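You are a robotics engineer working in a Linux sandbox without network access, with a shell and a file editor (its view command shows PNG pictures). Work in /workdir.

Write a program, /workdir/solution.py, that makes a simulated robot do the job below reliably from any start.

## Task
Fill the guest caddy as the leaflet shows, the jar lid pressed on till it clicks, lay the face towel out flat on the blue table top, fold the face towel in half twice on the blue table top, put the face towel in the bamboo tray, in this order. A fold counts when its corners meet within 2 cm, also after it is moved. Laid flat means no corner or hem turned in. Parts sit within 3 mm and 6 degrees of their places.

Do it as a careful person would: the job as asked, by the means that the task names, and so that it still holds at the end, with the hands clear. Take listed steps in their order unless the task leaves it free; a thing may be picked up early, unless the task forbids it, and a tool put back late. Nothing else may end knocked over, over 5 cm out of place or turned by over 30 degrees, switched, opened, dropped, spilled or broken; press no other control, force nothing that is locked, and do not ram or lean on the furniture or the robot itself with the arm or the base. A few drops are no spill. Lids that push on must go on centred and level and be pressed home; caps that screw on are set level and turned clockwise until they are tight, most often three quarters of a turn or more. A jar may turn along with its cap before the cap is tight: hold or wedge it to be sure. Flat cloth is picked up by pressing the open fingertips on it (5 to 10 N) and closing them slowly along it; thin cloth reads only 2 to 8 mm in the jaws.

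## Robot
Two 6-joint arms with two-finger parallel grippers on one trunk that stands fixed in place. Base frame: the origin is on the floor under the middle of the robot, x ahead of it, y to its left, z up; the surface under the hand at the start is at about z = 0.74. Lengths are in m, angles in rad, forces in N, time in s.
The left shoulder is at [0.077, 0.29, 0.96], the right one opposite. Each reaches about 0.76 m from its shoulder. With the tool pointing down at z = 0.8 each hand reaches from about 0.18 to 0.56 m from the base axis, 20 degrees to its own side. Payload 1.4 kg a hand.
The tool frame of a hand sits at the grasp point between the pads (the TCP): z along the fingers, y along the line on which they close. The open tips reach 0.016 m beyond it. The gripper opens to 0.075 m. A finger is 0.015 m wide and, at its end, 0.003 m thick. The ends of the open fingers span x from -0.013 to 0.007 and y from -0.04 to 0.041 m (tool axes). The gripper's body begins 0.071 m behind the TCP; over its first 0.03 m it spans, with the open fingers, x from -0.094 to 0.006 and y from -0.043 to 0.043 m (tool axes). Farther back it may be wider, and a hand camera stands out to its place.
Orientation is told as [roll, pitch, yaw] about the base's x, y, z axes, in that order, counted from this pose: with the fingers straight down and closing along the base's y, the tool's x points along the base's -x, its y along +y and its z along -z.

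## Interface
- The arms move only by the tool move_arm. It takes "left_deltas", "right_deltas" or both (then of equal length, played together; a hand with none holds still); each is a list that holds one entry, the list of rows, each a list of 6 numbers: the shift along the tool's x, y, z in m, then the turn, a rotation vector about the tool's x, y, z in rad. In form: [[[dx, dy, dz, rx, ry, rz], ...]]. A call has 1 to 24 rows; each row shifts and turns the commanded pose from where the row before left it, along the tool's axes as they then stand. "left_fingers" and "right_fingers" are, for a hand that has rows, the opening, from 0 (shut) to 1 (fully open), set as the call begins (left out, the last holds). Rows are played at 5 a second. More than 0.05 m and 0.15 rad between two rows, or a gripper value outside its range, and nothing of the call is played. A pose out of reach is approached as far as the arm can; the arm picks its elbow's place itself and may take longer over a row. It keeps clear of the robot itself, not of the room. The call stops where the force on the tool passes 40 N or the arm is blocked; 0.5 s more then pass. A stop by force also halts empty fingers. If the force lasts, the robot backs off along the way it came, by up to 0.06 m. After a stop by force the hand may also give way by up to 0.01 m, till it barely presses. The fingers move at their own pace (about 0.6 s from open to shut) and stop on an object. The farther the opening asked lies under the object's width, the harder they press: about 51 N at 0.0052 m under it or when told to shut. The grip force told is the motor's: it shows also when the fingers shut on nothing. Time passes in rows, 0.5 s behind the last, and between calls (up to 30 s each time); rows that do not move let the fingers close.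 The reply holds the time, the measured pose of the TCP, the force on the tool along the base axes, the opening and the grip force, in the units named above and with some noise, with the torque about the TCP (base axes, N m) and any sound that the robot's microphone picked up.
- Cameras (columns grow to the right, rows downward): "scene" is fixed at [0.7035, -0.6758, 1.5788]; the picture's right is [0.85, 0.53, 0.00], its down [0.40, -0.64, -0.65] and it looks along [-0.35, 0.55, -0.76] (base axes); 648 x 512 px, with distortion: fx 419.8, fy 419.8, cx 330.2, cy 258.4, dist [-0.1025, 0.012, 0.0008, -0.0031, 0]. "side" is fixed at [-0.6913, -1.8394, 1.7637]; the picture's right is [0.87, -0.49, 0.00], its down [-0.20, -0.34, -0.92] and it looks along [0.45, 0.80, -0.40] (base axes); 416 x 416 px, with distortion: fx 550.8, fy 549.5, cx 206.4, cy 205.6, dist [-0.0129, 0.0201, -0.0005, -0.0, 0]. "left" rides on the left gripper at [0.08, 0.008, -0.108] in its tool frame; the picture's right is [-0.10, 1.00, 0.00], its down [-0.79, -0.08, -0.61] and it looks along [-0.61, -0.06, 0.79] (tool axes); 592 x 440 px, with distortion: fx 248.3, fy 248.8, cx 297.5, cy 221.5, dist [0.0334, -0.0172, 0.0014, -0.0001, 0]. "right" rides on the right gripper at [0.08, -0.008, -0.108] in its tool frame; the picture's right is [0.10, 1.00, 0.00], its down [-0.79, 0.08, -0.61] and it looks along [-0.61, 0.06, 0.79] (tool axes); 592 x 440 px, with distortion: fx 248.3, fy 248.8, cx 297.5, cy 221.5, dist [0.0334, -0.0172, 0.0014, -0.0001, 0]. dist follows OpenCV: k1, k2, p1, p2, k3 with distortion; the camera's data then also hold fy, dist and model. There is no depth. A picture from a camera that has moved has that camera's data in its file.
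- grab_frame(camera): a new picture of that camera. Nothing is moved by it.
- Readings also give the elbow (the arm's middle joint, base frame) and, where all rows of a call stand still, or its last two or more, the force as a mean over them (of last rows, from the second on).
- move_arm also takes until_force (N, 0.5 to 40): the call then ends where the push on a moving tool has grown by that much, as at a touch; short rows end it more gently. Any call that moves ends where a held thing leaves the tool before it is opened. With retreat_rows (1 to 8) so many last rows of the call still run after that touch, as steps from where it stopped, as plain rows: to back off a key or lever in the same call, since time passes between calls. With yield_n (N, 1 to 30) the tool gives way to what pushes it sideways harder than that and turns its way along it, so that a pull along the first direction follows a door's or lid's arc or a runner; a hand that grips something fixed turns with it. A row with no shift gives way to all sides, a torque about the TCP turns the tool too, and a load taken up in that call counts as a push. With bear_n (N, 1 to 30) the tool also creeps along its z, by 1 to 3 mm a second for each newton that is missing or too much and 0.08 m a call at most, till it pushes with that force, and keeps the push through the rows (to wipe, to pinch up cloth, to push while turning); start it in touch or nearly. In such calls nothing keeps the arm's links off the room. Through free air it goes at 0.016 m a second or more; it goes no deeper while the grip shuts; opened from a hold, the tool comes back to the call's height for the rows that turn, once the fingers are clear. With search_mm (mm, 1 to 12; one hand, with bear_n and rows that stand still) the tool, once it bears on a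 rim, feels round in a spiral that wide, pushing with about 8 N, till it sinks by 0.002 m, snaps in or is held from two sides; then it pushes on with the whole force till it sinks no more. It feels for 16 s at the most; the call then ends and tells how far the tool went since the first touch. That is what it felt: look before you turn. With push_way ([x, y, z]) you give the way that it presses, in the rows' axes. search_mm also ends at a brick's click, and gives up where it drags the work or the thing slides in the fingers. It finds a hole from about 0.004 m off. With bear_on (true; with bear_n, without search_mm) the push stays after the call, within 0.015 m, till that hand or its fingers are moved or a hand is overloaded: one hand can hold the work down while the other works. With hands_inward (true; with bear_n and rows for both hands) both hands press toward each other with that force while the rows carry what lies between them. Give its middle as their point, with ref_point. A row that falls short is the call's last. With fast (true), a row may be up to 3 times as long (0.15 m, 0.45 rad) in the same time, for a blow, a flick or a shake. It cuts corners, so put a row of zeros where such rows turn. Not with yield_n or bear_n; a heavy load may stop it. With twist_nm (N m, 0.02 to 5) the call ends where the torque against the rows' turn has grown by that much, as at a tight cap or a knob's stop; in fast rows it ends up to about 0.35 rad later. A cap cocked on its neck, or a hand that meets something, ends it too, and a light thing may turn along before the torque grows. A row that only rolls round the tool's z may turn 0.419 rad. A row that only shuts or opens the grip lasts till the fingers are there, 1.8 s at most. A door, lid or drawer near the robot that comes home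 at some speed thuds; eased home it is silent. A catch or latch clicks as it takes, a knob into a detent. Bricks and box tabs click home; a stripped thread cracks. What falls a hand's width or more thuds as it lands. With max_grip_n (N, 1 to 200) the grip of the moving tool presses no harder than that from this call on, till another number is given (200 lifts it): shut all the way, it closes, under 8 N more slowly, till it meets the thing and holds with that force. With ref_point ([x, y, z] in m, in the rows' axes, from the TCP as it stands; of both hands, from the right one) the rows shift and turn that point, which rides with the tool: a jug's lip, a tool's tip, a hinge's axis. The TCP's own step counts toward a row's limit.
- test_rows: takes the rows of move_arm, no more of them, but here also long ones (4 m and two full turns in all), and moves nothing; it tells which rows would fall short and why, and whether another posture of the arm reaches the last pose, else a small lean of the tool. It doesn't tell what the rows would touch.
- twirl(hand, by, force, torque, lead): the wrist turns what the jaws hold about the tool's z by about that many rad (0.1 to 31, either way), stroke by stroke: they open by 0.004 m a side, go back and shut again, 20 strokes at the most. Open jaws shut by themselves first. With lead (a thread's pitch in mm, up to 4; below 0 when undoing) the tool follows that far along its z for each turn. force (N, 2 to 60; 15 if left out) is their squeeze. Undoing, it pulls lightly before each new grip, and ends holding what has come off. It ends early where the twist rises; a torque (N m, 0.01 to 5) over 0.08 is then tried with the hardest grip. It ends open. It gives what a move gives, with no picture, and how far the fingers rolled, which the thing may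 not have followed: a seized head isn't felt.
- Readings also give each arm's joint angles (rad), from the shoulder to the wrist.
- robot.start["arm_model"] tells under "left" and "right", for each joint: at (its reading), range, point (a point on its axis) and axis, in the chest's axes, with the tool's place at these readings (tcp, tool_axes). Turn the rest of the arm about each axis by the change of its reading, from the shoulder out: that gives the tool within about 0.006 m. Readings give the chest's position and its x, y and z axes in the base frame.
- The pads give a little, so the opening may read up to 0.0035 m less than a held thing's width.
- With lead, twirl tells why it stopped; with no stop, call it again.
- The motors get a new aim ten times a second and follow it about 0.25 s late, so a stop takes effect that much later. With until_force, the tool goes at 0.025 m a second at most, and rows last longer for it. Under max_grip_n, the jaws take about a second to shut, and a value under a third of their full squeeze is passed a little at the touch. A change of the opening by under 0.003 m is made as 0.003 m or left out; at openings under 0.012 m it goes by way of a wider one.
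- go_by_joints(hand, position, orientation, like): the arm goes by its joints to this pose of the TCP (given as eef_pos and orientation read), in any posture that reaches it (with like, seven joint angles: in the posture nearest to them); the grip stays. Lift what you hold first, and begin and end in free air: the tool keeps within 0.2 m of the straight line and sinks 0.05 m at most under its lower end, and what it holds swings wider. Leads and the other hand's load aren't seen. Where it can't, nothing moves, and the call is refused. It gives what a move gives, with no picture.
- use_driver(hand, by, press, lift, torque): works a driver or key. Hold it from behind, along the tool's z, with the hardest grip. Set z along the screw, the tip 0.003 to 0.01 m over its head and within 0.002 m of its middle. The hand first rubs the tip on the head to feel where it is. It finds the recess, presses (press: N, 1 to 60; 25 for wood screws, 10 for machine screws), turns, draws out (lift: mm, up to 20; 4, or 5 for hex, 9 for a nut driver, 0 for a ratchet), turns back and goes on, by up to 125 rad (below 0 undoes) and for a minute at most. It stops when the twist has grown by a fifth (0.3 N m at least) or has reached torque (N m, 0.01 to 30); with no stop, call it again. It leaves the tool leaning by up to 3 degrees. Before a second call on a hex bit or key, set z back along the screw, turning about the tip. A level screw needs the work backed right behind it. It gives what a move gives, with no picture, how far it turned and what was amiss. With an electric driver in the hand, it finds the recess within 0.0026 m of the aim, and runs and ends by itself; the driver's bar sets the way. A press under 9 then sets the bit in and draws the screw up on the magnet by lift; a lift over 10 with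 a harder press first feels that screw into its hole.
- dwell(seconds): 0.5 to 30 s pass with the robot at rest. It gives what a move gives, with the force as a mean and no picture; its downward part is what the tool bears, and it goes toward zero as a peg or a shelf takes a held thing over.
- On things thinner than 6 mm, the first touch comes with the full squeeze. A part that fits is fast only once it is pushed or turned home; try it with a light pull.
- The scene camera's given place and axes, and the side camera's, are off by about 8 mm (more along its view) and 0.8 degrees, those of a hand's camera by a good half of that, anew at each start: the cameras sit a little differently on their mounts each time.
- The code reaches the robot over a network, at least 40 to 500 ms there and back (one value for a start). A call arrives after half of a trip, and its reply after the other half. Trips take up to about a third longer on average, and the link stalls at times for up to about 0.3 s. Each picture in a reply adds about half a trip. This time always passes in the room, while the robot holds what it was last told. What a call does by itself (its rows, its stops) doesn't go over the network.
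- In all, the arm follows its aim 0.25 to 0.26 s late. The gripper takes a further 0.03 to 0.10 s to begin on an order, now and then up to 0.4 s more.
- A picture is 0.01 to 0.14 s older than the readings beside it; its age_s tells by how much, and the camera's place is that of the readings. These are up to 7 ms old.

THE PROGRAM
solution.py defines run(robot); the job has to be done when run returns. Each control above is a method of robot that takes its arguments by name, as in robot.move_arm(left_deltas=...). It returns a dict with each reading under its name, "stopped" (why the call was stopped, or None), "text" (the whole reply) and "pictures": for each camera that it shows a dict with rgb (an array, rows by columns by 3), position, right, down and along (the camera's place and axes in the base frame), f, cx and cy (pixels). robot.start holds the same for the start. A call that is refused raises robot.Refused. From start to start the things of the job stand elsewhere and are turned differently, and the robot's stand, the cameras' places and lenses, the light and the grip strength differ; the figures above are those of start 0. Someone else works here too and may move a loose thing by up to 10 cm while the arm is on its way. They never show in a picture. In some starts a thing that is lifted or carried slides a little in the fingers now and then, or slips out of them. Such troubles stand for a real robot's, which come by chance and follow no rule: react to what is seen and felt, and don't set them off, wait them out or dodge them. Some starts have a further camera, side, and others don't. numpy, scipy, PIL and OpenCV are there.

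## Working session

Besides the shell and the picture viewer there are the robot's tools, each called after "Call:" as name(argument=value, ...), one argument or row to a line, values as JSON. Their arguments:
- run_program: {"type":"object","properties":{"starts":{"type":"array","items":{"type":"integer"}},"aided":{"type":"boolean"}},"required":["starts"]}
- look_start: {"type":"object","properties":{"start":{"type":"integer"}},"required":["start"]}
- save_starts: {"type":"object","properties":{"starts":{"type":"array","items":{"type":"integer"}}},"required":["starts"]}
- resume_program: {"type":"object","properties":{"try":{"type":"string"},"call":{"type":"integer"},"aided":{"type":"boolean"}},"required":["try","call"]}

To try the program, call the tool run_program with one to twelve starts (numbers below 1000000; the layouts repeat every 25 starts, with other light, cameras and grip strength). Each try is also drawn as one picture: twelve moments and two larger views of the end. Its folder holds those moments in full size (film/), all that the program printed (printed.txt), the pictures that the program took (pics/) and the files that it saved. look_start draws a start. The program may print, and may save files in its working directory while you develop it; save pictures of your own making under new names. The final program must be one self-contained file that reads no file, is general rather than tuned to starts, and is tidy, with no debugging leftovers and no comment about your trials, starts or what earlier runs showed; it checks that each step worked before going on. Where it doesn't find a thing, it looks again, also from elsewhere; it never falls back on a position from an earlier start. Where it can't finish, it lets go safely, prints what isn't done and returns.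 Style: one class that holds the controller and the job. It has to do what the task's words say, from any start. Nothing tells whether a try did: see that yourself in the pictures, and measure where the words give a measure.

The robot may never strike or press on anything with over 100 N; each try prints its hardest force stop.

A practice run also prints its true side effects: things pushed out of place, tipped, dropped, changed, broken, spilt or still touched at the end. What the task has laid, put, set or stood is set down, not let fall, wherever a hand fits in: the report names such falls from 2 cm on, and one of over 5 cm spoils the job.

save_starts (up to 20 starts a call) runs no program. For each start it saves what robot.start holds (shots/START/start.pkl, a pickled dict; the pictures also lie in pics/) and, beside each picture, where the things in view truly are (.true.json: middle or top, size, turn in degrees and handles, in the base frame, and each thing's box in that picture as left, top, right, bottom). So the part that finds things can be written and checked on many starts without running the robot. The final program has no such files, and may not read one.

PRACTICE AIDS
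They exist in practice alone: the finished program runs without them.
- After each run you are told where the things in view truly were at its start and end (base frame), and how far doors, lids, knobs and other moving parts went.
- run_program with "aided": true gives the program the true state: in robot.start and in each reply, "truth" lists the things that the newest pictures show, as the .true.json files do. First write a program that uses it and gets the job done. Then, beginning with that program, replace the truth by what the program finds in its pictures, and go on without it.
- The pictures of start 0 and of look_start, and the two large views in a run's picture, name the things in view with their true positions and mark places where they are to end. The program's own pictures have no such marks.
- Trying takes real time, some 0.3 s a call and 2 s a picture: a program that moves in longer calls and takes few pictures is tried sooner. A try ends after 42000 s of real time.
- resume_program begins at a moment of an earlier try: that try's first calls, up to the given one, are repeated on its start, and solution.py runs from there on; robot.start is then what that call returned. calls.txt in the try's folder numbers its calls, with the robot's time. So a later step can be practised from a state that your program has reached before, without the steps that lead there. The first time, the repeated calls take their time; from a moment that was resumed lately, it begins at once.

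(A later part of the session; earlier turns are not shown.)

```bash
cd /workdir/dev; cat > t_lag2.py <<'E'
from t_lag import *
import pickle
data={}
for r in sorted(glob.glob('/workdir/runs/049_start*')):
    r=os.path.basename(r); data[r]=series(r)
    D=pickle.load(open(f'/workdir/runs/{r}/log.pkl','rb')); arm=GuestCaddyJob(Fake(D['start'])).arms['left']
    print(r,len(data[r]))
pickle.dump((arm,data),open('/tmp/lag.pkl','wb'))
S=data['049_start2']
for s in S[:45]:
    print(s.i,len(s.aims)-1,'%.3f'%s.z,'dq',np.round((s.q-s.q0)*1000).astype(int),'last',np.round((s.aims[-1]-s.aims[-2])*1000).astype(int),'lag',np.round((s.aims[-1]-s.q)*1000).astype(int))
E
python t_lag2.py
```

```text
049_start10 209
049_start18 214
049_start19 156
049_start2 589
049_start20 144
049_start22 542
049_start24 223
049_start3 177
049_start37 205
049_start38 195
049_start42 209
049_start5 169
1 9 0.990 dq [-353  -43   40 -228   45 -352] last [-40  -6   9 -29   5 -41] lag [ -9 -13  11 -17   5 -14]
4 11 0.988 dq [-584  148 -157  258  -20  606] last [-52  11 -11  23  -2  56] lag [ -7  19 -25  20 -10  12]
7 21 0.989 dq [  874    44   -58    21   -10 -1445] last [ 42  -7   9  -2   0 -74] lag [  2 -15  11 -11   0 -10]
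10 10 0.992 dq [-928 -231  271  -41    5  265] last [-93 -23  24  -2   0  27] lag [ -1  -7   4 -10  -7  13]
14 1 0.992 dq [-2  1 -1  3 -1 -2] last [ 0  0  0  3  0 -8] lag [  1  -8   5 -10  -6   7]
15 9 0.811 dq [ 492  304  357 -737  118 1432] last [ 64  40  34 -83  15 169] lag [  7  16   0 -11  15  14]
17 4 0.774 dq [   2   92   45 -141    2   -8] last [  0  28  11 -39   0   0] lag [  5  17   1 -12   9  -5]
18 1 0.769 dq [  3  13   3 -10   5  -2] last [  0  11  -5 -11   3   1] lag [  2  15  -6 -13   7  -1]
19 1 0.770 dq [-1  1 -5 -7  0  1] last [-3 -3 -7 -1 -2  3] lag [ 1 11 -8 -7  5  1]
21 3 0.770 dq [ 1  1 -2  1  0  1] last [0 0 0 0 0 0] lag [ 0 10 -6 -9  5  1]
22 3 0.809 dq [ -4 -98 -45 149  -1   0] last [ -1 -32 -19  50  -3   1] lag [ -3 -17 -11   9  -2   9]
23 9 0.806 dq [ 111  524 -886  289 -110 -913] last [  12   66 -121   47  -12 -102] lag [  5  20 -22   9  -8 -10]
25 1 0.799 dq [  0  50 -62  42  -8  -9] last [ -3  53 -73  51 -11  -4] lag [  2  23 -32  18 -11  -5]
26 1 0.800 dq [  0  15 -33  16  -2   2] last [  0  12 -25  11  -5   1] lag [  1  20 -24  13 -14  -7]
28 1 0.792 dq [ -4 -40 107 -90   2   4] last [  -8  -79  133 -112    7   16] lag [ -2 -19   2 -10  -9   5]
29 1 0.794 dq [ 2 -6  3 -6 -2 -2] last [ 3 -7 -6 -1 -3 -1] lag [ -2 -20  -7  -5 -10   6]
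30 1 0.796 dq [  0   3 -12   6   0   0] last [ 1 -1 -9  5 -1  1] lag [ -1 -23  -5  -6 -11   7]
31 8 0.778 dq [ -1  21  36 -60   0   1] last [0 0 0 0 0 0] lag [ 1 36 11 -2 -7  5]
32 1 0.778 dq [ 0 -1  0 -1  0  0] last [  0 -25  -3  -1   1   0] lag [ 1 13  8 -2 -6  5]
33 2 0.778 dq [ 0  0  1 -1  0  0] last [0 0 0 0 0 0] lag [ 1 13  7 -1 -6  5]
34 3 0.817 dq [  0 -55 -54 111   0   0] last [  0 -16 -24  40   0   0] lag [  1 -11 -14  11  -6   6]
36 3 0.859 dq [   1  -34 -109  148    1    1] last [  0 -10 -42  51   0   0] lag [  0 -16  -8   6  -7   5]
37 6 0.809 dq [ 340 -507 1060 -548  -15 -110] last [ 57 -64 138 -74  -3 -18] lag [  5 -10   7 -14  -9  -7]
39 4 0.767 dq [  12  116   38 -152    1   -4] last [  0  32  10 -42   0   0] lag [  0  16  -2  -7 -10 -10]
40 1 0.763 dq [-3 15 -2  1 -4 -6] last [-5  9 -8 -6 -4 -4] lag [ -2  10  -8 -14  -9  -9]
41 1 0.764 dq [ -3  -2  -4 -11  -2   0] last [-2 -6 -7 -7  0  1] lag [ -2   6 -11 -10  -7  -8]
43 3 0.764 dq [ 2  0 -2  0  1 -3] last [0 0 0 0 0 0] lag [ -4   6 -10 -10  -9  -5]
44 3 0.807 dq [  -3 -115  -42  161    0    1] last [ -1 -35 -19  53   3   2] lag [ -4  -9 -13   5   3  10]
45 6 0.814 dq [-342  546 -961  412   16  121] last [ -57  113 -212   99    3   20] lag [-7 12 -8 10  5  5]
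47 1 0.811 dq [ -6  16 -20   4   0  -1] last [ -5   7  -5 -12   3 -11] lag [-6  3  7 -6  8 -5]
48 1 0.811 dq [-2 -2  5 -1  0  0] last [-1 -8 15 -6  2 -2] lag [ -5  -4  18 -11  10  -6]
49 1 0.805 dq [ 1 -2 25 -9  8  1] last [ 1 -7 10 -5  2 -1] lag [-5 -9  2 -6  4 -9]
50 1 0.807 dq [-1  0 -7  3 -2 -6] last [  0  -5 -15   4  -6  -2] lag [ -4 -14  -5  -6  -1  -5]
52 1 0.807 dq [-1  2 -1 -8 -4  4] last [  3  19 -15  -3 -11  14] lag [  0   3 -18  -1  -8   6]
53 1 0.810 dq [  4   1 -15   4   1   0] last [  2   1 -10   7  -2   0] lag [ -2   4 -13   2 -10   6]
54 1 0.810 dq [-2 -3  5 -4  0  0] last [-2  1  4  4 -2  0] lag [ -2   7 -14  10 -13   7]
55 1 0.809 dq [-1  1 -1  4 -7  1] last [ 0  3 -1  8 -2  0] lag [ -1   9 -14  13  -8   6]
56 7 0.792 dq [  4  11  49 -51   6  -1] last [0 0 0 0 0 0] lag [ -1  29 -13   4   4   2]
57 4 0.811 dq [ -4 -11 -56  74   0   1] last [ -1  -4 -17  20  -2   0] lag [ -4 -20 -15  12  -4   2]
58 1 0.814 dq [ 1 -4 -5  9 -3 -1] last [ 4 -5 -8 12 -3 -5] lag [ -1 -20 -18  15  -4  -2]
60 1 0.810 dq [  4  -1  18 -26   0  -1] last [  5   2  44 -51  -2   1] lag [  0 -17   8 -10  -7  -1]
61 1 0.811 dq [-2 -2  1  0  0  0] last [-3 -5  0 -2 -1  1] lag [  0 -21   7 -11  -8   1]
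62 1 0.811 dq [-1  1 -2  1  0  0] last [-1 -3 -1 -1 -1  1] lag [  0 -24   7 -13  -9   2]
63 1 0.812 dq [ 2 -7  6 -6  0  0] last [ 0 -4  0 -2 -1  1] lag [ -2 -21   2  -9 -10   4]
65 1 0.806 dq [ -4   1  23 -18   0   2] last [ -1  37  14 -13   2   0] lag [ 1 15 -8 -5 -8  2]
```

```bash
cd /workdir/dev; cat > t_lag3.py <<'E'
from lib import *
import pickle
arm,data=pickle.load(open('/tmp/lag.pkl','rb'))
def predict(s,c,L,soft=4):
    lag=np.clip(s.aims[0]-s.q0-c,-L,L); q=s.q0.copy()
    for a in s.aims[1:]:
        e=a-q-c-lag   # what is not yet taken up
        # joint takes 1/(1+soft) of the aim's step inside the band
        new=np.clip(lag+e*soft/(1+soft),-L,L); q=a-c-new; lag=new
    return q,lag
def free(s): return np.abs(s.aims[-1]-s.aims[-2]).max()>1e-4 and not (np.abs(s.aims[-1]-s.q).max()>.045)
def ev(L0,gain,gl=0,soft=4,show=False):
    E=[];P=[]
    for r,S in data.items():
        c=np.zeros(6);L=np.array(L0)/1000.; e=[]
        for k,s in enumerate(S[:200]):
            q,lag=predict(s,c,L,soft)
            if not free(s): continue
            tcp,_,*j=forward(arm,s.q); Jm=jacobian(tcp,*j)[3:]
            prev_free=k and (np.abs(S[k-1].aims[-1]-S[k-1].q).max()<.03)
            if s.z<.85 and len(s.aims)<6 and prev_free: e.append(norm((Jm@(q-s.q))[:2])*1000); P.append(np.abs(q-s.q))
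            moved=np.abs(s.q-s.q0)>.01
            sat=np.abs(lag)>.95*L
            d=(q-s.q)*(sat&moved)
            d=np.clip(d,-.01,.01)
            c=c+gain*d; L=np.maximum(L+gl*d*np.sign(lag),.002)
        E+=e
        if show: print(r,np.round(c*1000),np.round(L*1000),np.round(np.percentile(e,[50,90]),1))
    return np.round(np.percentile(E,[50,75,90]),2),np.round(np.percentile(P,75,axis=0)*1000,1)
if __name__=='__main__':
  print('now',ev([5,12,8,8,6,6],0))
  for L in ([5,12,8,8,6,6],[4,16,9,10,7,7],[4,18,11,11,8,8]):
    for g,gl in ((.15,0),(.3,0),(.15,.1),(.25,.15)):
        print(L,g,gl,ev(L,g,gl))
  for soft in (2,3,6,10,30): print(soft,ev([4,16,9,10,7,7],.2,.1,soft))
  ev([4,16,9,10,7,7],.2,.1,4,True)
E
python t_lag3.py
```

```text
now (array([1.88, 3.07, 4.13]), array([ 2. ,  8.6, 10.2,  6.4,  2.3,  1.9]))
[5, 12, 8, 8, 6, 6] 0.15 0 (array([1.34, 2.02, 2.83]), array([2. , 7.5, 7. , 5.7, 2.4, 1.9]))
[5, 12, 8, 8, 6, 6] 0.3 0 (array([1.35, 2.02, 2.81]), array([2. , 7.8, 6.9, 5.7, 2.5, 1.8]))
[5, 12, 8, 8, 6, 6] 0.15 0.1 (array([1.13, 1.8 , 2.57]), array([1.8, 5.3, 6.8, 5.4, 2.3, 1.9]))
[5, 12, 8, 8, 6, 6] 0.25 0.15 (array([1.15, 1.85, 2.65]), array([1.7, 5.2, 6.9, 5.5, 2.4, 1.9]))
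[4, 16, 9, 10, 7, 7] 0.15 0 (array([1.17, 1.9 , 2.62]), array([1.8, 5. , 6.8, 5.4, 2.1, 1.9]))
[4, 16, 9, 10, 7, 7] 0.3 0 (array([1.19, 1.87, 2.62]), array([1.8, 5. , 6.6, 5.5, 2.2, 1.8]))
[4, 16, 9, 10, 7, 7] 0.15 0.1 (array([1.13, 1.82, 2.59]), array([1.7, 5. , 6.8, 5.3, 2.2, 1.9]))
[4, 16, 9, 10, 7, 7] 0.25 0.15 (array([1.15, 1.84, 2.66]), array([1.7, 5. , 6.9, 5.5, 2.3, 1.9]))
[4, 18, 11, 11, 8, 8] 0.15 0 (array([1.2 , 1.95, 2.83]), array([1.8, 4.8, 6.9, 5.2, 2.1, 2. ]))
[4, 18, 11, 11, 8, 8] 0.3 0 (array([1.2 , 1.97, 2.89]), array([1.8, 4.8, 7. , 5.4, 2.2, 1.9]))
[4, 18, 11, 11, 8, 8] 0.15 0.1 (array([1.12, 1.8 , 2.63]), array([1.7, 4.9, 6.8, 5.3, 2.1, 1.9]))
[4, 18, 11, 11, 8, 8] 0.25 0.15 (array([1.14, 1.83, 2.67]), array([1.7, 4.9, 6.8, 5.5, 2.3, 1.9]))
2 (array([1.15, 1.8 , 2.6 ]), array([1.7, 5.5, 6.8, 5.4, 2.2, 1.9]))
3 (array([1.12, 1.78, 2.59]), array([1.7, 5.2, 6.8, 5.4, 2.2, 1.9]))
6 (array([1.11, 1.83, 2.62]), array([1.7, 5. , 6.8, 5.5, 2.3, 1.9]))
10 (array([1.12, 1.85, 2.63]), array([1.8, 4.9, 6.8, 5.5, 2.3, 2. ]))
30 (array([1.14, 1.87, 2.65]), array([1.8, 4.9, 6.8, 5.6, 2.4, 2. ]))Traceback (most recent call last):
  File "/workdir/dev/t_lag3.py", line 36, in <module>
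    ev([4,16,9,10,7,7],.2,.1,4,True)
    ~~^^^^^^^^^^^^^^^^^^^^^^^^^^^^^^
  File "/workdir/dev/t_lag3.py", line 28, in ev
    if show: print(r,np.round(c*1000),np.round(L*1000),np.round(np.percentile(e,[50,90]),1))
                                                                ~~~~~~~~~~~~~^^^^^^^^^^^
    return _quantile_unchecked(
        a, q, axis, out, overwrite_input, method, keepdims, weights)
    return _ureduce(a,
                    func=_quantile_ureduce_func,
    ...<5 lines>...
                    overwrite_input=overwrite_input,
                    method=method)
    r = func(a, **kwargs)
    result = _quantile(arr,
                       quantiles=q,
    ...<2 lines>...
                       out=out,
                       weights=wgt)
    slices_having_nans = np.isnan(arr[-1, ...])
                                  ~~~^^^^^^^^^
IndexError: index -1 is out of bounds for axis 0 with size 0
```

```bash
cd /workdir/dev; cat t_ov.py; ./lg.sh 049 'see_part|TROUBLE' 150 18 | head -20; python t_ov.py 2 049_10:16 049_42:16
```

```text
from lib import *
cols=int(sys.argv[1]); ims=[]; Ds={}
for a in sys.argv[2:]:
    r,*ks=a.split(':'); r=r.replace('_','_start'); D=Ds.setdefault(r,run_log(r))
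    for k in ks:
        J,h,rr=restore(r,int(k),D); v=J.look(h)
        for n in J.held: f=J.see_held(v,n); print(r,k,n,'%.2f'%f.share,f.count)
        o=overlay(J,v,2,(0,330))[:,192:992] if not os.environ.get('RAW') else big(v,2)[:660,192:992]
        o=np.ascontiguousarray(o); cv2.putText(o,a.split(':')[0]+':'+k,(5,25),0,.9,(0,0,255),2); ims.append(cv2.resize(o,None,fx=float(os.environ.get('S',.75)),fy=float(os.environ.get('S',.75)),interpolation=cv2.INTER_AREA))
while len(ims)%cols: ims.append(ims[0]*0)
cv2.imwrite('/workdir/view/a.png',np.vstack([np.hstack(ims[i:i+cols]) for i in range(0,len(ims),cols)]))
== 18
[12 17] see_part dish 0.84 z0.740
[12 17] see_part soap 0.90 z0.740
[12 17] see_part jar 0.83 z0.740
[12 17] see_part lid 0.61 z0.740
[12 17] see_part bottle 0.72 z0.740
[12 17] see_part mug 0.82 z0.740
[16 31] see_part dish 0.58 z0.740
[18 35] see_part dish 0.80 z0.740
[20 40] see_part dish 0.76 z0.740
[43 73] see_part jar 0.74 z0.740
[57 93] see_part soap NOT FOUND
[65 109] see_part soap 0.91 z0.740
[67 114] see_part soap NOT FOUND
[75 130] see_part soap 0.91 z0.740
[77 136] see_part soap NOT FOUND
[85 152] see_part soap 0.91 z0.740
[87 157] see_part soap NOT FOUND
[95 173] see_part soap 0.91 z0.740
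[97 178] see_part soap NOT FOUND
```

View /workdir/view/a.png

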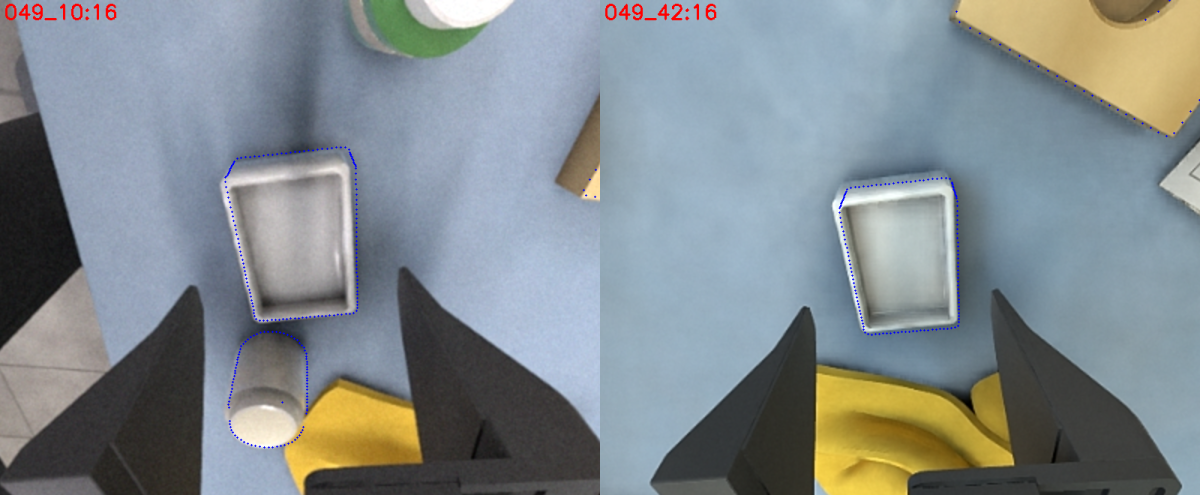

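```bash
cd /workdir/dev; cat > t_near.py <<'E'
from lib import *
ims=[]
for a in sys.argv[1:]:
    r,k,n=a.split(':'); r=r.replace('_','_start')
    J,h,rr=restore(r,int(k)); v=J.look(h); th=J.things[n]
    hid=J.covered(v,n); m=colour_mask(v,SHAPES[n].colours); own=own_colours(v,n,th.p,th.axes,hid)
    canvas=np.zeros_like(hid); draw_bodies(canvas,v,SHAPES[n].bodies,th.p,th.axes); c=canvas>0
    print(a,'table',J.table[h],'red %.2f blue %.2f light %.2f'%tuple(np.median(x[c]) for x in (v.red,v.blue,v.light)),np.round(overlap(v,n,m,hid,th.p,th.axes),2),np.round(overlap(v,n,own,hid,th.p,th.axes),2),J.see_part([v],n,th.p))
    J.things[n]=th; f=fit_closely(v,n,th.p,th.axes,np.diag([0.004,0.004,.1,0.004,0.004,0.0007])**2,hid); print('   fit',f.share,f.count,np.round(f.twist*1000,1))
    ims.append(np.hstack([bgr(v),np.dstack([m*255,m*255,np.maximum(m,hid*.5)*255]).astype(np.uint8)])[:330])
cv2.imwrite('/workdir/view/a.png',np.vstack(ims))
E
python t_near.py 049_10:16:dish 049_42:16:dish 049_18:57:soap
```

```text
049_10:16:dish table [151.19 165.3  186.8 ] red 0.11 blue -0.12 light 0.01 [-1.  0.] [-1.  0.] False
   fit 0.0 0 [0. 0. 0. 0. 0. 0.]
049_42:16:dish table [139.92 160.87 172.71] red 0.08 blue -0.08 light 0.12 [-1.  0.] [-1.  0.] False
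   fit 0.0 0 [0. 0. 0. 0. 0. 0.]
049_18:57:soap table [144.74 165.14 188.2 ] red 0.11 blue -0.08 light -0.70 [-0.04  1.  ] [0.12 1.  ] False
   fit 0.2524271844660194 26 [-0.   0.  10.4  1.8  1.   0. ]
```

View /workdir/view/a.png

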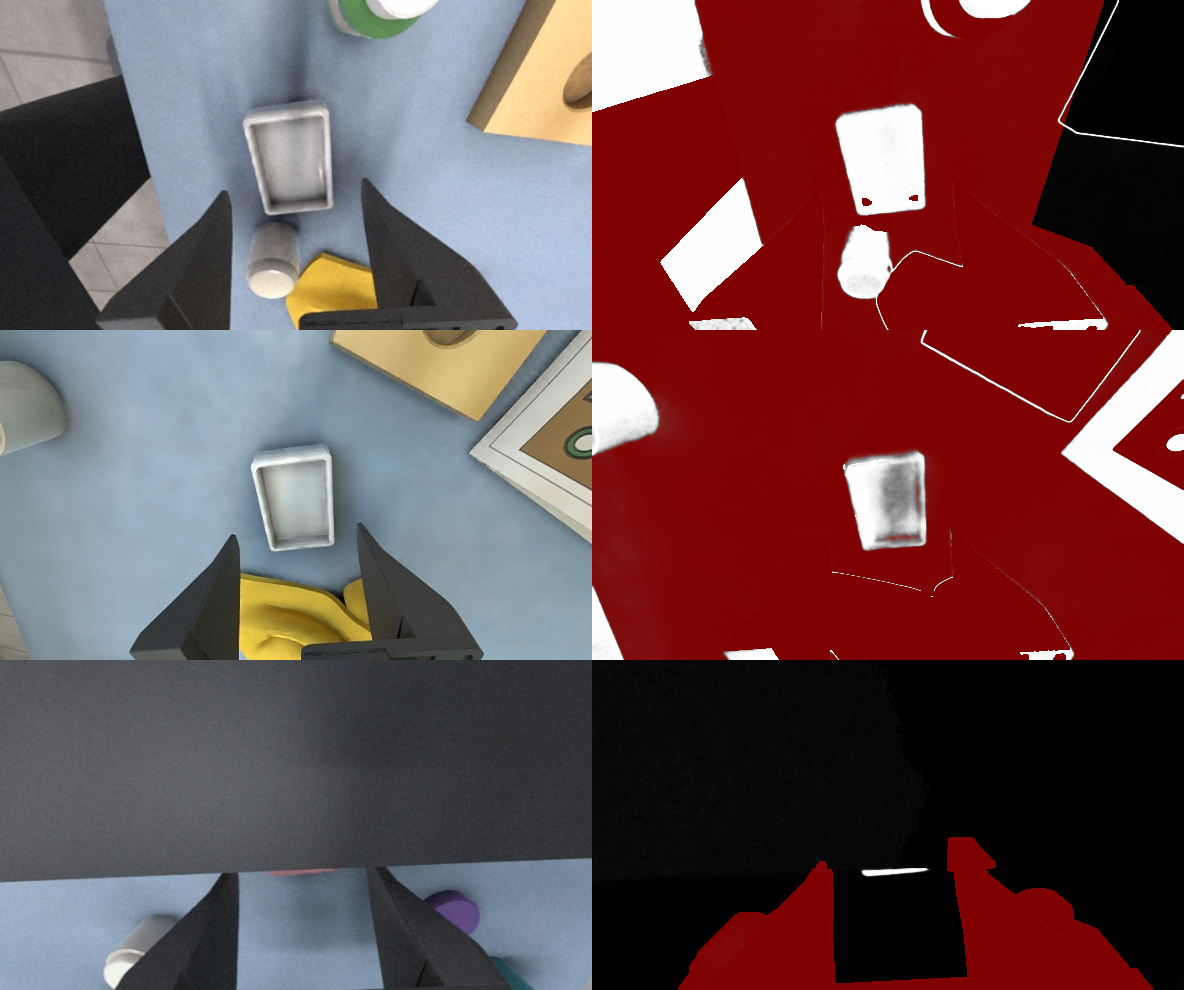

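```bash
cd /workdir; grep -l "left the tool" runs/*/log.txt | tr '\n' ' '; echo; grep -h "left the tool" runs/0[0-4]*/log.txt | cut -c1-150 | sort | uniq | head -30; cat dev/harness.py; cat dev/t_plan3.py
```

```text
runs/007_start7/log.txt runs/008_start9/log.txt runs/009_start6/log.txt runs/014_start6/log.txt runs/014_start7/log.txt runs/015_start1/log.txt runs/015_start6/log.txt runs/047_start26/log.txt runs/047_start31/log.txt runs/047_start56/log.txt runs/047_start65/log.txt runs/048_start1/log.txt runs/048_start51/log.txt runs/048_start56/log.txt runs/048_start81/log.txt runs/048_start90/log.txt 
<run_path>.Trouble: stopped in row 24 (right hand): the held thing left the tool; the commanded pose is now the measured one
<run_path>.Trouble: stopped in row 4 (right hand): the held thing left the tool; the commanded pose is now the measured one
[105 185] STOP stopped in row 2 (right hand): the held thing left the tool; the commanded pose is now the measured one
[115 203] STOP stopped in row 2 (right hand): the held thing left the tool; the commanded pose is now the measured one
[122 230] STOP stopped in row 5 (left hand): the held thing left the tool; the commanded pose is now the measured one
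[137 219] STOP stopped in row 2 (right hand): the held thing left the tool; the commanded pose is now the measured one
[137 233] STOP stopped in row 4 (right hand): the held thing left the tool; the commanded pose is now the measured one
[137 233] TROUBLE f1 stopped in row 4 (right hand): the held thing left the tool; the commanded pose is now the measured one
[143 250] STOP stopped in row 3 (right hand): the held thing left the tool; the commanded pose is now the measured one
[151 265] STOP stopped in row 2 (right hand): the held thing left the tool; the commanded pose is now the measured one
[160 277] STOP stopped in row 2 (right hand): the held thing left the tool; the commanded pose is now the measured one
[22 38] STOP stopped in row 5 (left hand): the held thing left the tool; the commanded pose is now the measured one
[24 44] STOP stopped in row 3 (left hand): the held thing left the tool; the commanded pose is now the measured one
[25 41] STOP stopped in row 4 (left hand): the held thing left the tool; the commanded pose is now the measured one
[30 49] STOP stopped in row 3 (right hand): the held thing left the tool; the commanded pose is now the measured one
[30 49] TROUBLE lay stopped in row 3 (right hand): the held thing left the tool; the commanded pose is now the measured one
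[30 53] STOP stopped in row 10 (right hand): the held thing left the tool; the commanded pose is now the measured one
[30 53] TROUBLE lay stopped in row 10 (right hand): the held thing left the tool; the commanded pose is now the measured one
[30 55] STOP stopped in row 3 (right hand): the held thing left the tool; the commanded pose is now the measured one
[30 55] TROUBLE lay stopped in row 3 (right hand): the held thing left the tool; the commanded pose is now the measured one
[46 88] STOP stopped in row 15 (right hand): the held thing left the tool; the commanded pose is now the measured one
[46 88] TROUBLE stopped in row 15 (right hand): the held thing left the tool; the commanded pose is now the measured one
[63 111] STOP stopped in row 3 (right hand): the held thing left the tool; the commanded pose is now the measured one
[65 135] STOP stopped in row 2 (right hand): the held thing left the tool; the commanded pose is now the measured one
[67 111] STOP stopped in row 2 (right hand): the held thing left the tool; the commanded pose is now the measured one
[68 124] STOP stopped in row 2 (right hand): the held thing left the tool; the commanded pose is now the measured one
[70 120] STOP stopped in row 10 (right hand): the held thing left the tool; the commanded pose is now the measured one
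[70 120] TROUBLE lay stopped in row 10 (right hand): the held thing left the tool; the commanded pose is now the measured one
[72 124] STOP stopped in row 3 (left hand): the held thing left the tool; the commanded pose is now the measured one
[76 147] STOP stopped in row 2 (right hand): the held thing left the tool; the commanded pose is now the measured one


# ============================================================================ DEV HARNESS
import pickle, time, traceback, inspect
np.set_printoptions(precision=3, suppress=True, linewidth=200)
_LOG = open('log.txt', 'w')
_T = [0.0, 0]; EXTRA = {}
def log(*a):
    print('[%d %.0f]' % (_T[1], _T[0]), *a, file=_LOG, flush=True)
class Tap:
    def __init__(s, robot):
        s.r = robot; s.start = robot.start; s.Refused = robot.Refused; s.calls = []; s.truth = robot.start.get('truth')
    def __getattr__(s, name):
        f = getattr(s.r, name)
        def call(**kw):
            t0 = time.process_time()
            r = f(**kw)
            _T[1] += 1; _T[0] = r.get('time_s', _T[0])
            if r.get('truth'): s.truth = r['truth']
            rr = dict(r)
            if r.get('pictures'):
                rr['pictures'] = {c: {**p, 'rgb': cv2.imencode('.png', np.ascontiguousarray(p['rgb']))[1]} for c, p in r['pictures'].items()}
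            s.calls.append((name, kw, rr))
            if r.get('stopped'): log('STOP', r['stopped'])
            for line in r['text'].split('\n'):
                if 'heard' in line or 'first touch' in line or 'out of reach' in line: log('TEXT', line[:300])
            return r
        return call
    def thing(s, name):
        return next((t for t in s.truth or [] if t['name'] == name), None)
def tapped(main):
    def run(robot):
        tap = Tap(robot)
        try:
            main(tap)
        except Exception:
            log(traceback.format_exc()); print(traceback.format_exc()[-90:])
        pickle.dump(dict(start=robot.start, calls=tap.calls, **EXTRA), open('log.pkl', 'wb'))
    return run
from t_plan import *
import re
for s in [3,5,12,17,18,19,20,22]:
    J,T=true_job(s)
    v=make_view(load(s)['pictures']['scene']); v.own=np.zeros(v.rgb.shape[:2],np.uint8)
    rgb=cv2.blur(v.rgb,(3,3))+4; m=(np.log(rgb[...,2]/rgb[...,1])<-.8)&(rgb[...,0]>80)
    y,_=plan_map([v],[m],CLOTH); J.cloth=PLAN[::10,::10][y[::10,::10]>.35]; J.cloth=J.cloth[norm(J.cloth-T['face towel']['centre'][:2])<.16] if 'face towel' in T else J.cloth[:0]
    t0=time.time(); out=[]
    for n in SEATS:
        if n not in J.things: out.append(n+' ?'); J.things[n]=J.seat(n); J.seated.append(n); continue
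        for a in range(3):
            if J.plan_hold(n,J.seat(n),ROOMY if a<2 else .001) is None:
                J.pick=lambda *a:None; J.set_down=lambda o,pl:(out.append('MOVE %s %s->%s'%(o,J.things[o].p[:2],pl.p[:2])),J.things.update({o:pl}))
                if not J.make_room(n): out.append('noroom'); break
        P=J.plan_hold(n,J.seat(n)); p=J.things[n].p
        out.append('%s NONE(%.2f,%.2f)'%(n,*p[:2]) if P is None else '%s%d %.2f %+.1f %+.1f %2.0f'%(n[:2],HOLDS[n].grips.index(P.grip),P.pitch,P.yaw,P.put_yaw,P.value*1000)); J.things[n]=J.seat(n); J.seated.append(n)
    print(s,len(J.cloth),' | '.join(o for o in out if not re.search(' 1[0-4]$',o)),'%.0fs'%(time.time()-t0))
```

```bash
cd /workdir; ls runs | sed 's/_start/ /' | awk '{a[$1]=a[$1]" "$2} END{for(k in a) print k":"a[k]}' | sort | tail -50 | cut -c1-70; ls runs/049_start38; cat runs/049_start38/printed.txt | tail -5 | cut -c1-300
```

```text
003: 0
004: 0 13 17 8
005: 12 9
006: 1 15 6 7
007: 1 15 6 7
008: 1 6 7 9
009: 15 31 34 40 6 9
010: 15 6
011: 13 21 4 6
012: 1 15 26 6 7 9
013: 1 15 32 40 6 7
014: 1 15 6 7
015: 1 15 6 7
016: 1
017: 1
018: 1
019: 1
020: 1
021: 1
022: 1
023: 1
024: 1
025: 1
026: 1
027: 1
028: 1
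029: 1
030: 1
031: 1
032: 1
033: 1
034: 1
035: 1
036: 1
037: 1
038: 1
039: 1
040: 1
041: 1
042: 1
043: 1
044: 1
046: 1 15 26 31 32 40 51 56 57 6 65 7
047: 1 15 26 31 40 51 56 6 65 76 81 90
048: 1 15 26 31 40 51 56 6 65 76 81 90
049: 10 18 19 2 20 22 24 3 37 38 42 5
calls.txt
film
film.png
log.pkl
log.txt
pics
printed.txt
solution.py
states.pkl
Towel: missed a layer of the towel
The job is done.
```

```bash
cd /workdir/dev; cat > /tmp/e.py <<'E'
import sys; sys.path.insert(0,'/workdir/dev')
from ed import edit
edit('src/30_vision.py',
('''    depth = np.maximum(local[..., 2], 1e-3)
''','''    depth = np.maximum(local[..., 2], norm(local[..., :2]) / 8 + 1e-6)
'''),
("    return np.clip(xy, -8, 8) * np.diag","    return xy * np.diag"))
edit('src/20_shapes.py',
('''                 (0.027, 0.027, 0.085)),
}
''','''                 (0.027, 0.027, 0.085)),
}
# What still shows of a part that stands in its recess.
SHAPES.update({"sunken " + name: Record(**{**vars(SHAPES[name]), "bodies": [
    np.maximum(body, [-1.0, -1.0, 0.014]) for body in SHAPES[name].bodies]}) for name in RECESSES})
'''),
('''the height of the fingers' ends over its foot''','''the height of the fingers' lowest corner over its foot'''),
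('''    """How a part is held:''','''    return Record(height''','''    """How a part is held: the height of the fingers' lowest corner over its foot, how deep it
    goes into its seat, and what the fingers may come near to there.  Each grip is a width, a turn
    of the hand from the part's x, and how far the fingers are beside the part's middle."""
'''))
edit('src/50_core.py',
('''LAG = np.array([0.005, 0.012, 0.008, 0.008, 0.006, 0.006])   # of a joint behind its aim, rad''',
 '''LAG = np.array([0.004, 0.016, 0.009, 0.01, 0.007, 0.007])    # of a joint behind its aim, rad'''),
('''        self.adrift = set()
''','''        self.adrift = set()
        self.sag, self.lag = dict.fromkeys(HANDS, np.zeros(6)), dict.fromkeys(HANDS, LAG)
'''))
edit('src/55_move.py',
('''    def move(self''','''    def give(self''','''    def lead(self, hand, angles):
        """How far the aim has to be ahead of the joints, for their friction, at each of the angles.
        It begins with how far it is ahead now."""
        most = self.lag[hand]
        leads = [np.clip(self.aims[hand] - self.sag[hand] - angles[0], -most, most)]
        for step in np.diff(angles, axis=0):
            leads.append(np.clip(leads[-1] + 4 * step, -most, most))
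        return np.array(leads)

    def move(self, paths, step=0.035, press=0.0, rest=0, **options):
        """Moves hands through their lists of true poses.

        With press they then push down with that force; rest adds rows that stand still.
        """
        routes, leads, aims = self.routes(paths, step), {}, {}
        for hand, angles in routes.items():
            leads[hand] = self.lead(hand, angles)
            aims[hand] = list(angles + self.sag[hand] + leads[hand])[1:]
            if press:
                push = self.give(hand, angles[-1], -press * UP)
                aims[hand] += [aims[hand][-1] + push * share for share in (0.34, 0.67, 1.0)]
            aims[hand] += aims[hand][-1:] * rest
        stop = self.play(aims, **options)
        if not stop and not press and "bear_n" not in options:
            for hand, angles in routes.items():
                self.learn_joints(hand, angles, leads[hand][-1])
        return stop

    def learn_joints(self, hand, angles, lead):
        """Learns from where a free move has ended how the joints sag and lag; or, after a stop,
        where the robot's aim lies."""
        short = angles[-1] - self.angles(hand)
        if hand in self.adrift:
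            self.aims[hand] = self.aims[hand] - short
            self.adrift.remove(hand)
            return
        sliding = (np.abs(lead) > 0.95 * self.lag[hand]) & (np.abs(angles[-1] - angles[0]) > 0.01)
        short = np.clip(short, -0.01, 0.01) * sliding
        self.sag[hand] = self.sag[hand] + 0.2 * short
        self.lag[hand] = np.clip(self.lag[hand] + 0.1 * short * np.sign(lead), 0.5 * LAG, 1.6 * LAG)

'''),
('''    def settle(self''','''    def go(self''','''    def settle(self, hand, pose, within=0.001, tries=3):
        """Nudges a free hand till its readings put it at the pose."""
        for _ in range(tries):
            p, axes = self.pose(hand)
            if norm((pose[0] - p) * [1, 1, 0.5]) < within and norm(rotvec(pose[1] @ axes.T)) < 0.02:
                break
            q = self.angles(hand)
            wanted = inverse(self.true_arm(hand), *pose, q)[0]
            before, after = self.lead(hand, [q, wanted])
            change = wanted - q + 0.7 * (after - before)
            self.play({hand: [self.aims[hand] + share * change for share in (0.7, 1.0)]})

'''))
edit('src/60_find.py',
('''    def see_part(self''','''    def find(self''','''    def appearance(self, view, name, z):
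        """The shape that a part shows as it stands at a level, and the mask of what hides it."""
        if z != self.seat(name).p[2]:
            return name, self.covered(view, name)
        return "sunken " * (name in RECESSES) + name, self.covered(view, name, *HOLDS[name].bed)

    def see_part(self, views, name, near=None):
        """Finds a part that stands upright, anywhere or near a place; tells if it did."""
        def allowed(x, y):
            point = np.array([[x, y, TABLE + 0.01]])
            return (0.14 < x < self.things["caddy"].p[0] + 0.2 and -0.3 < y < 0.68
                    and gaps(point, self.solids(*SHAPES)).min() > 0.0
                    and (near is None or norm(point[0, :2] - near[:2]) < 0.16))

        def best_near(view, seeds, z):
            looks, hidden = self.appearance(view, name, z)
            return locate(view, looks, seeds, hidden, z)

        found, seat = [], self.seat(name)
        for view in views:
            seeds = {z: [seed for seed in blob_seeds(view, name, self.covered(view, name), allowed, z)
                         if z == TABLE or self.level(name, np.array(seed)) > TABLE]
                     for z in (TABLE, TABLE + SHAPES["caddy"].size[2])}
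            seeds[seat.p[2]] = [(*seat.p[:2], heading(seat.axes[:, 0]))]
            for z in seeds:
                thing = best_near(view, seeds[z], z)
                if (thing and thing.score > 0.4 and self.level(name, thing.p) == z
                        and all(norm(thing.p - other.p) > 0.01 for other in found)):
                    found.append(thing)
        for thing in found:
            seed = [*thing.p[:2], heading(thing.axes[:, 0])]
            again = [best_near(view, [seed], thing.p[2]) for view in views]
            scores = [a.score if norm(a.p - thing.p) < 0.02 else 0.0 for a in again if a]
            thing.score = np.mean(sorted(scores)[-2:])
        best = max(found, key=lambda thing: thing.score, default=None)
        if best is None or best.score < 0.55:
            return False
        self.things[name] = best
        return True

    def fit_part(self, view, name, least=0.4):
        """Sharpens a standing part's place by its outline in a near view; tells if it fits."""
        thing = self.things[name]
        turn = 0.1 if SHAPES[name].period else 1e-4
        spread = np.diag([0.004, 0.004, turn, 0.004, 0.004, 0.0007]) ** 2
        looks, hidden = self.appearance(view, name, thing.p[2])
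        fit = fit_closely(view, looks, thing.p, thing.axes, spread, hidden)
        if fit.share > least:
            self.things[name] = Record(p=at(fit.p, thing.p[2]), axes=yawed(heading(fit.axes[:, 0])))
        return fit.share > least

'''))
edit('src/65_parts.py',
('''        axes = tool_axes(yaw, pitch)
        return thing.p + HOLDS[name].height * UP + grip.aside * axes[:, 1] - axes @ PAD, axes
''','''        axes = tool_axes(yaw, pitch)
        height = HOLDS[name].height + 0.01 * max(0.0, np.sin(pitch))
        return thing.p + height * UP + grip.aside * axes[:, 1] - axes @ PAD, axes

    def sight(self, pose, point, solids):
        """The gap beside the left camera's line of sight to a point."""
        line = np.linspace(pose[0] + pose[1] @ self.cameras["left"][0], point, 15)
        return min(gaps(line, solids).min(), gaps(line, [STAND]).min() - 0.015)
'''),
('''            room = self.room("left", self.hold_pose(name, thing, grip, yaw, pitch),
                             min(grip.width + slack, OPENING), HOLDS[name].rise, solids)
            best = max(best, (min(room, 0.01) - bias, yaw))
''','''            pose, rise = self.hold_pose(name, thing, grip, yaw, pitch), HOLDS[name].rise
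            room = min(0.01, self.room("left", pose, min(grip.width + slack, OPENING), rise, solids),
                       self.sight(raised(pose, rise), thing.p + SHAPES[name].size * UP, solids))
            best = max(best, (room - bias, yaw))
'''),
('''            if not self.see_part([view], name, before.p):
''','''            if not (self.see_part([view], name, before.p) or self.fit_part(view, name, 0.6)):
'''),
('''    def release(self''','''    def set_down(self''','''    def release(self, name):
        """Opens the left hand's fingers a little and lifts them clear."""
        opening = max(self.held[name].plan.grip.width + 0.01, 0.018)
        self.grip({"left": opening})
        if self.reading["left_opening"] < opening - 0.005:
            raise Trouble(f"the fingers have no room to let go of the {name}")
        del self.held[name]
        self.go("left", raised(self.pose("left"), HOLDS[name].rise), step=0.015)

'''),
('''        self.things[name] = place
        self.release(name)
''','''        self.go("left", self.pose("left"))
        self.things[name] = place
        self.release(name)
'''),
('''    def goes_home(self''','''    def seat_part(self''','''    def goes_home(self, name, pose):
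        """Lowers the part; the lid has to click and the others to sink in.  The soap has no walls
        to guide it, so it is lined up just clear of the dish's floor."""
        hand, self.heard = "left", []
        if name == "soap":
            pose = raised(pose, 0.003)
            self.go(hand, pose, step=0.004)
            self.settle(hand, pose, 0.001, 8)
            return norm((self.pose(hand)[0] - pose[0]) * [1, 1, 0.5]) < 0.0014
        self.go(hand, pose, step=0.005, press=4.0, rest=1)
        for force in (12.0, 18.0, 24.0, 30.0, 0.0) if name == "lid" else (9.0, 0.0):
            off = self.pose(hand)[0][2] - pose[0][2]
            home = "snap" in "".join(self.heard) if name == "lid" else off < 0.006 - 0.002 * bool(force)
            self.go(hand, self.pose(hand), press=0.0 if home else force, rest=1)
            if home:
                return True
        return False

    def check_seated(self, name):
        """Looks at the part that was just let go; from farther off too, where it does not show."""
        view = self.look("left")
        self.things[name] = self.seat(name)
        if not self.fit_part(view, name):
            del self.things[name]
            self.find([name])
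        thing, seat = self.things[name], self.seat(name)
        turn = wrap(heading(thing.axes[:, 0]) - heading(seat.axes[:, 0]), np.pi)
        shift, twist = (0.0022, 0.07) if name == "soap" else (0.007, 0.15)
        if norm(thing.p - seat.p) > shift or SHAPES[name].period and abs(turn) > twist:
            raise Trouble(f"the {name} is not right in its seat")
        self.seated.append(name)

    def free_hand(self):
        """After a mishap: sets down what the left hand still has, and lifts the hand clear."""
        for name in list(self.held):
            self.grip({"left": 0.0}, max_grip_n=HOLDS[name].force)
            plan = self.held[name].plan
            self.go("left", self.lifted("left", self.pose("left"), self.seat(name).p[2] + 0.05
                                        + HOLDS[name].height), step=0.01)
            for place in self.free_places(name) * self.has(name):
                room, plan.put_yaw = self.best_hold(name, place, plan.grip, plan.pitch, 0.01)
                if room > 0.003:
                    return self.set_down(name, place)
            del self.things[name]
            self.release(name)
        self.go("left", self.lifted("left", self.pose("left"), 0.86), step=0.015)

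'''))
E
python /tmp/e.py && python t_near.py 049_10:16:dish 049_42:16:dish && python t_plan3.py; ./lg.sh 049 'TROUBLE in check' 150 24 3 5 20 37
```

```text
049_10:16:dish table [151.19 165.3  186.8 ] red 0.11 blue -0.12 light 0.01 [0.73 1.  ] [0.74 1.  ] True
   fit 0.8424657534246576 123 [ 0.6  0.8 25.5 -1.4 -1.4 -0.6]
049_42:16:dish table [140.03 160.89 172.74] red 0.08 blue -0.08 light 0.12 [0.59 1.  ] [0.76 1.  ] True
   fit 0.8368794326241135 118 [-0.3  1.5 15.  -3.1  2.5  1.4]
== 20
[78 110] TROUBLE in check_seated the soap sits askew
== 24
[172 239] TROUBLE in check_seated the bottle is not in its seat
== 3
[129 152] TROUBLE in check_seated the soap sits askew
== 37
[183 201] TROUBLE in check_seated the soap sits askew
== 5
[121 147] TROUBLE in check_seated the soap sits askewTraceback (most recent call last):
  File "/workdir/dev/t_plan3.py", line 12, in <module>
    if J.plan_hold(n,J.seat(n),ROOMY if a<2 else .001) is None:
       ~~~~~~~~~~~^^^^^^^^^^^^^^^^^^^^^^^^^^^^^^^^^^^^
  File "/tmp/all.py", line 1492, in plan_hold
    take, yaw = self.best_hold(name, self.things[name], grip, pitch, 0.024, but)
                ~~~~~~~~~~~~~~^^^^^^^^^^^^^^^^^^^^^^^^^^^^^^^^^^^^^^^^^^^^^^^^^^
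  File "/tmp/all.py", line 1482, in best_hold
    self.sight(raised(pose, rise), thing.p + SHAPES[name].size * UP, solids))
    ~~~~~~~~~~^^^^^^^^^^^^^^^^^^^^^^^^^^^^^^^^^^^^^^^^^^^^^^^^^^^^^^^^^^^^^^
  File "/tmp/all.py", line 1813, in sight
    [spot.attitude * [1, 1, 0]])[0] for hand, spot in spots.items()}, opening)
                                                      ^^^^^^^^^^^
AttributeError: 'tuple' object has no attribute 'items'
```

```bash
cd /workdir/dev; cat > /tmp/e.py <<'E'
import sys; sys.path.insert(0,'/workdir/dev')
from ed import edit
edit('src/65_parts.py',('def sight(self, pose','def sightline(self, pose'),('self.sight(raised','self.sightline(raised'),
('''        hand, self.heard = "left", []
''','''        def sunk(slack):
            if name == "lid":
                return "snap" in "".join(self.heard)
            return self.pose(hand)[0][2] < pose[0][2] + slack

        hand, self.heard = "left", []
'''),
('''        for force in (12.0, 18.0, 24.0, 30.0, 0.0)''','''    def check_seated''','''        for force in (12.0, 18.0, 24.0, 30.0) if name == "lid" else (9.0,):
            if not sunk(0.004):
                self.go(hand, self.pose(hand), press=force, rest=1)
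        home = sunk(0.006)
        self.go(hand, self.pose(hand))
        return home

'''))
edit('dev/lib.py',("    J.arms=D['arms']; return J","    J.arms=D['arms']; vars(J).setdefault('sag',dict.fromkeys(HANDS,np.zeros(6))); vars(J).setdefault('lag',dict.fromkeys(HANDS,LAG)); return J"))
E
python /tmp/e.py && python t_plan3.py
cat > t_seat.py <<'E'
from lib import *
import re
ims=[]
for r in sorted(glob.glob('/workdir/runs/%s_start*'%sys.argv[1])):
    r=os.path.basename(r); L=open(f'/workdir/runs/{r}/log.txt').read()
    ks=[(int(k),a or b) for k,a,b in re.findall(r'\[(\d+) \d+\] (?:check_seated DONE (\w+)|TROUBLE in check_seated the (\w+))',L)]
    if not ks: continue
    D=run_log(r); S=states(r); out=[]
    for k,n in ks:
        kk=max(x for x in S if x<=k); J=job_at(D,S,kk); 
        if D['calls'][kk-1][0]!='grab_frame': continue
        v=J.look('left'); seat=J.things[n]=J.seat(n); ok=J.fit_part(v,n); est=(J.things[n].p-seat.p)@seat.axes
        T={NAMES.get(t['name']):t for t in J.robot.r['truth'] if 'centre' in t}
        tr=''
        if n in T and 'caddy' in T:
            c=true_pose(T['caddy']); tr=((true_pose(T[n])[0]-c[0])@c[1]-[0,SEATS[n][0],0])[:2]*1000
        J2=J.things[n]; J.things[n]=seat; sp=J.see_part([v],n,seat.p)
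        out.append(f"{n} {ok*1} {np.round(est[:2]*1000,1)} t{np.round(tr,1) if len(tr) else ''} sp {'%.2f'%J.things[n].score if sp else 'NO'}")
    print(r[9:],' | '.join(out))
E
python t_seat.py 049
```

```text
3 294 MOVE jar [0.32 0.35]->[0.31 0.16] | so1 -0.20 +0.2 +1.6  7 20s
5 281 di2 0.45 -0.1 +0.0  7 | MOVE mug [0.5  0.47]->[0.4  0.41] | MOVE soap [0.59 0.51]->[0.46 0.35] | so0 0.30 -0.0 +0.0  2 34s
12 282 MOVE mug [0.35 0.34]->[0.28 0.16] | so1 -0.20 +0.8 +1.6  7 16s
17 251 MOVE bottle [0.28 0.31]->[0.28 0.15] | li0 -0.40 +0.7 +0.9  9 23s
18 265 di2 -0.20 -0.7 -0.0  9 | MOVE jar [0.3  0.18]->[0.28 0.07] | MOVE lid [0.26 0.33]->[0.31 0.22] | MOVE lid [0.31 0.22]->[ 0.28 -0.08] | soap NONE(0.19,0.21) 26s
19 250 di0 0.45 -0.6 -0.0  6 | MOVE bottle [ 0.43 -0.08]->[ 0.37 -0.16] 29s
20 262 MOVE jar [0.3  0.27]->[0.31 0.05] 15s
22 249 MOVE jar [0.47 0.23]->[0.37 0.16] 32s
18 dish 1 [-0.4 -0.3] t[0.  0.5] sp 0.87
19 dish 1 [-0.9  0.1] t[-1.   0.5] sp 0.92 | soap 0 [0. 0.] t[-6.   2.5] sp 0.73
2 dish 1 [-0.9 -0.3] t[-1.   0.5] sp 0.85
20 dish 1 [-0.9  0.3] t[-1.   1.5] sp 0.83 | soap 1 [-2.2 -0.1] t[-3.   0.5] sp 0.79
22 dish 1 [-2.   0.5] t[-1.   1.5] sp 0.81
24 dish 1 [0.4 0.6] t[0.  0.5] sp 0.89 | soap 1 [-0.5 -1.6] t[-3.  -1.5] sp 0.75 | jar 1 [-1.6  0.6] t[-1.   0.5] sp 0.68 | lid 1 [ 0.8 -0.7] t[0.  0.5] sp 0.87 | bottle 0 [0. 0.] t[-1.   0.5] sp NO
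3 dish 1 [-0.5 -0.4] t[-1.   0.5] sp 0.86 | soap 1 [-0.4 -2.5] t[ 0.  -2.5] sp 0.80
37 dish 1 [-0.3 -0.2] t[-1.   0.5] sp 0.84 | soap 1 [-3.5 -0.2] t[-3.   0.5] sp 0.74
38 dish 1 [-0.5  1.1] t[-1.   1.5] sp 0.89 | soap 1 [0.4 0.9] t[-1.   1.5] sp 0.71 | jar 1 [-1.  -0.8] t[-1.   0.5] sp 0.66 | lid 1 [ 0.  -0.5] t[0.  0.5] sp 0.86 | bottle 1 [-1.4  0.7] t[0.  0.5] sp NO | mug 1 [-0.1  0.4] t[0.  1.5] sp 0.62
5 dish 1 [-0.1 -0.4] t[-1.   0.5] sp 0.88 | soap 1 [-1.8  2. ] t[-1.   2.5] sp 0.78
```

```bash
cd /workdir/dev; cat > /tmp/t.py <<'E'
import sys; sys.path.insert(0,'/workdir/dev')
from lib import *
J,h,rr=restore('049_start18',57); th=J.things['soap']; print(th.p,heading(th.axes[:,0]),J.things['caddy'].p,J.table_front,{n:t.p[:2] for n,t in J.things.items()})
sol=J.obstacles('soap',th.p)
for gi,grip in enumerate(HOLDS['soap'].grips):
  for pitch in (0,-.2,-.4,-.5,-.6,-.7,.3,.6):
    for half in (0,np.pi):
        yaw=wrap(heading(th.axes[:,0])+grip.turn+half); pose=J.hold_pose('soap',th,grip,yaw,pitch); rise=HOLDS['soap'].rise
        r=J.room('left',pose,min(.075,grip.width+.024),rise,sol)
        if r>0: print(gi,pitch,round(yaw,2),'room %.3f'%r,'sight %.3f %.3f'%(J.sightline(raised(pose,rise),th.p+.022*UP,sol),J.sightline(pose,th.p+.022*UP,sol)))
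ims=[]
for r,k,n in (('049_start24',None,'soap'),('049_start24',172,'bottle'),('049_start38',None,'bottle'),('049_start19',None,'soap')):
    import re
    L=open(f'/workdir/runs/{r}/log.txt').read()
    k=k or int(re.search(r'\[(\d+) \d+\] (?:check_seated DONE|TROUBLE in check_seated the) '+n,L)[1])
    J,h,rr=restore(r,k); v=J.look(h); J.things[n]=J.seat(n); J.fit_part(v,n); t=J.things[n]; lk,hid=J.appearance(v,n,t.p[2])
    o=big(v,3); dots(o,project(v,outline(v,lk,t.p,t.axes)[0]),3,(255,0,0),1); c=project(v,t.p+.02*UP)*3
    y0=int(max(0,c[1]-330)); ims.append(o[y0:y0+600,int(c[0])-220:int(c[0])+220])
cv2.imwrite('/workdir/view/a.png',np.hstack(ims))
E
python /tmp/t.py
```

```text
[0.19 0.21 0.74] 1.6243677553663252 [0.43 0.19 0.74] 0.15550785594768934 {'caddy': array([0.43, 0.19]), 'tray': array([ 0.36, -0.47]), 'dish': array([0.43, 0.16]), 'soap': array([0.19, 0.21]), 'jar': array([0.28, 0.07]), 'lid': array([0.26, 0.33]), 'bottle': array([ 0.37, -0.  ]), 'mug': array([0.34, 0.38])}
1 -0.2 0.05 room 0.045 sight -0.023 -0.031
1 -0.4 0.05 room 0.033 sight -0.008 -0.012
1 -0.5 0.05 room 0.027 sight 0.002 -0.001
1 -0.6 0.05 room 0.024 sight 0.009 0.009
1 -0.7 0.05 room 0.022 sight 0.010 0.010
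```

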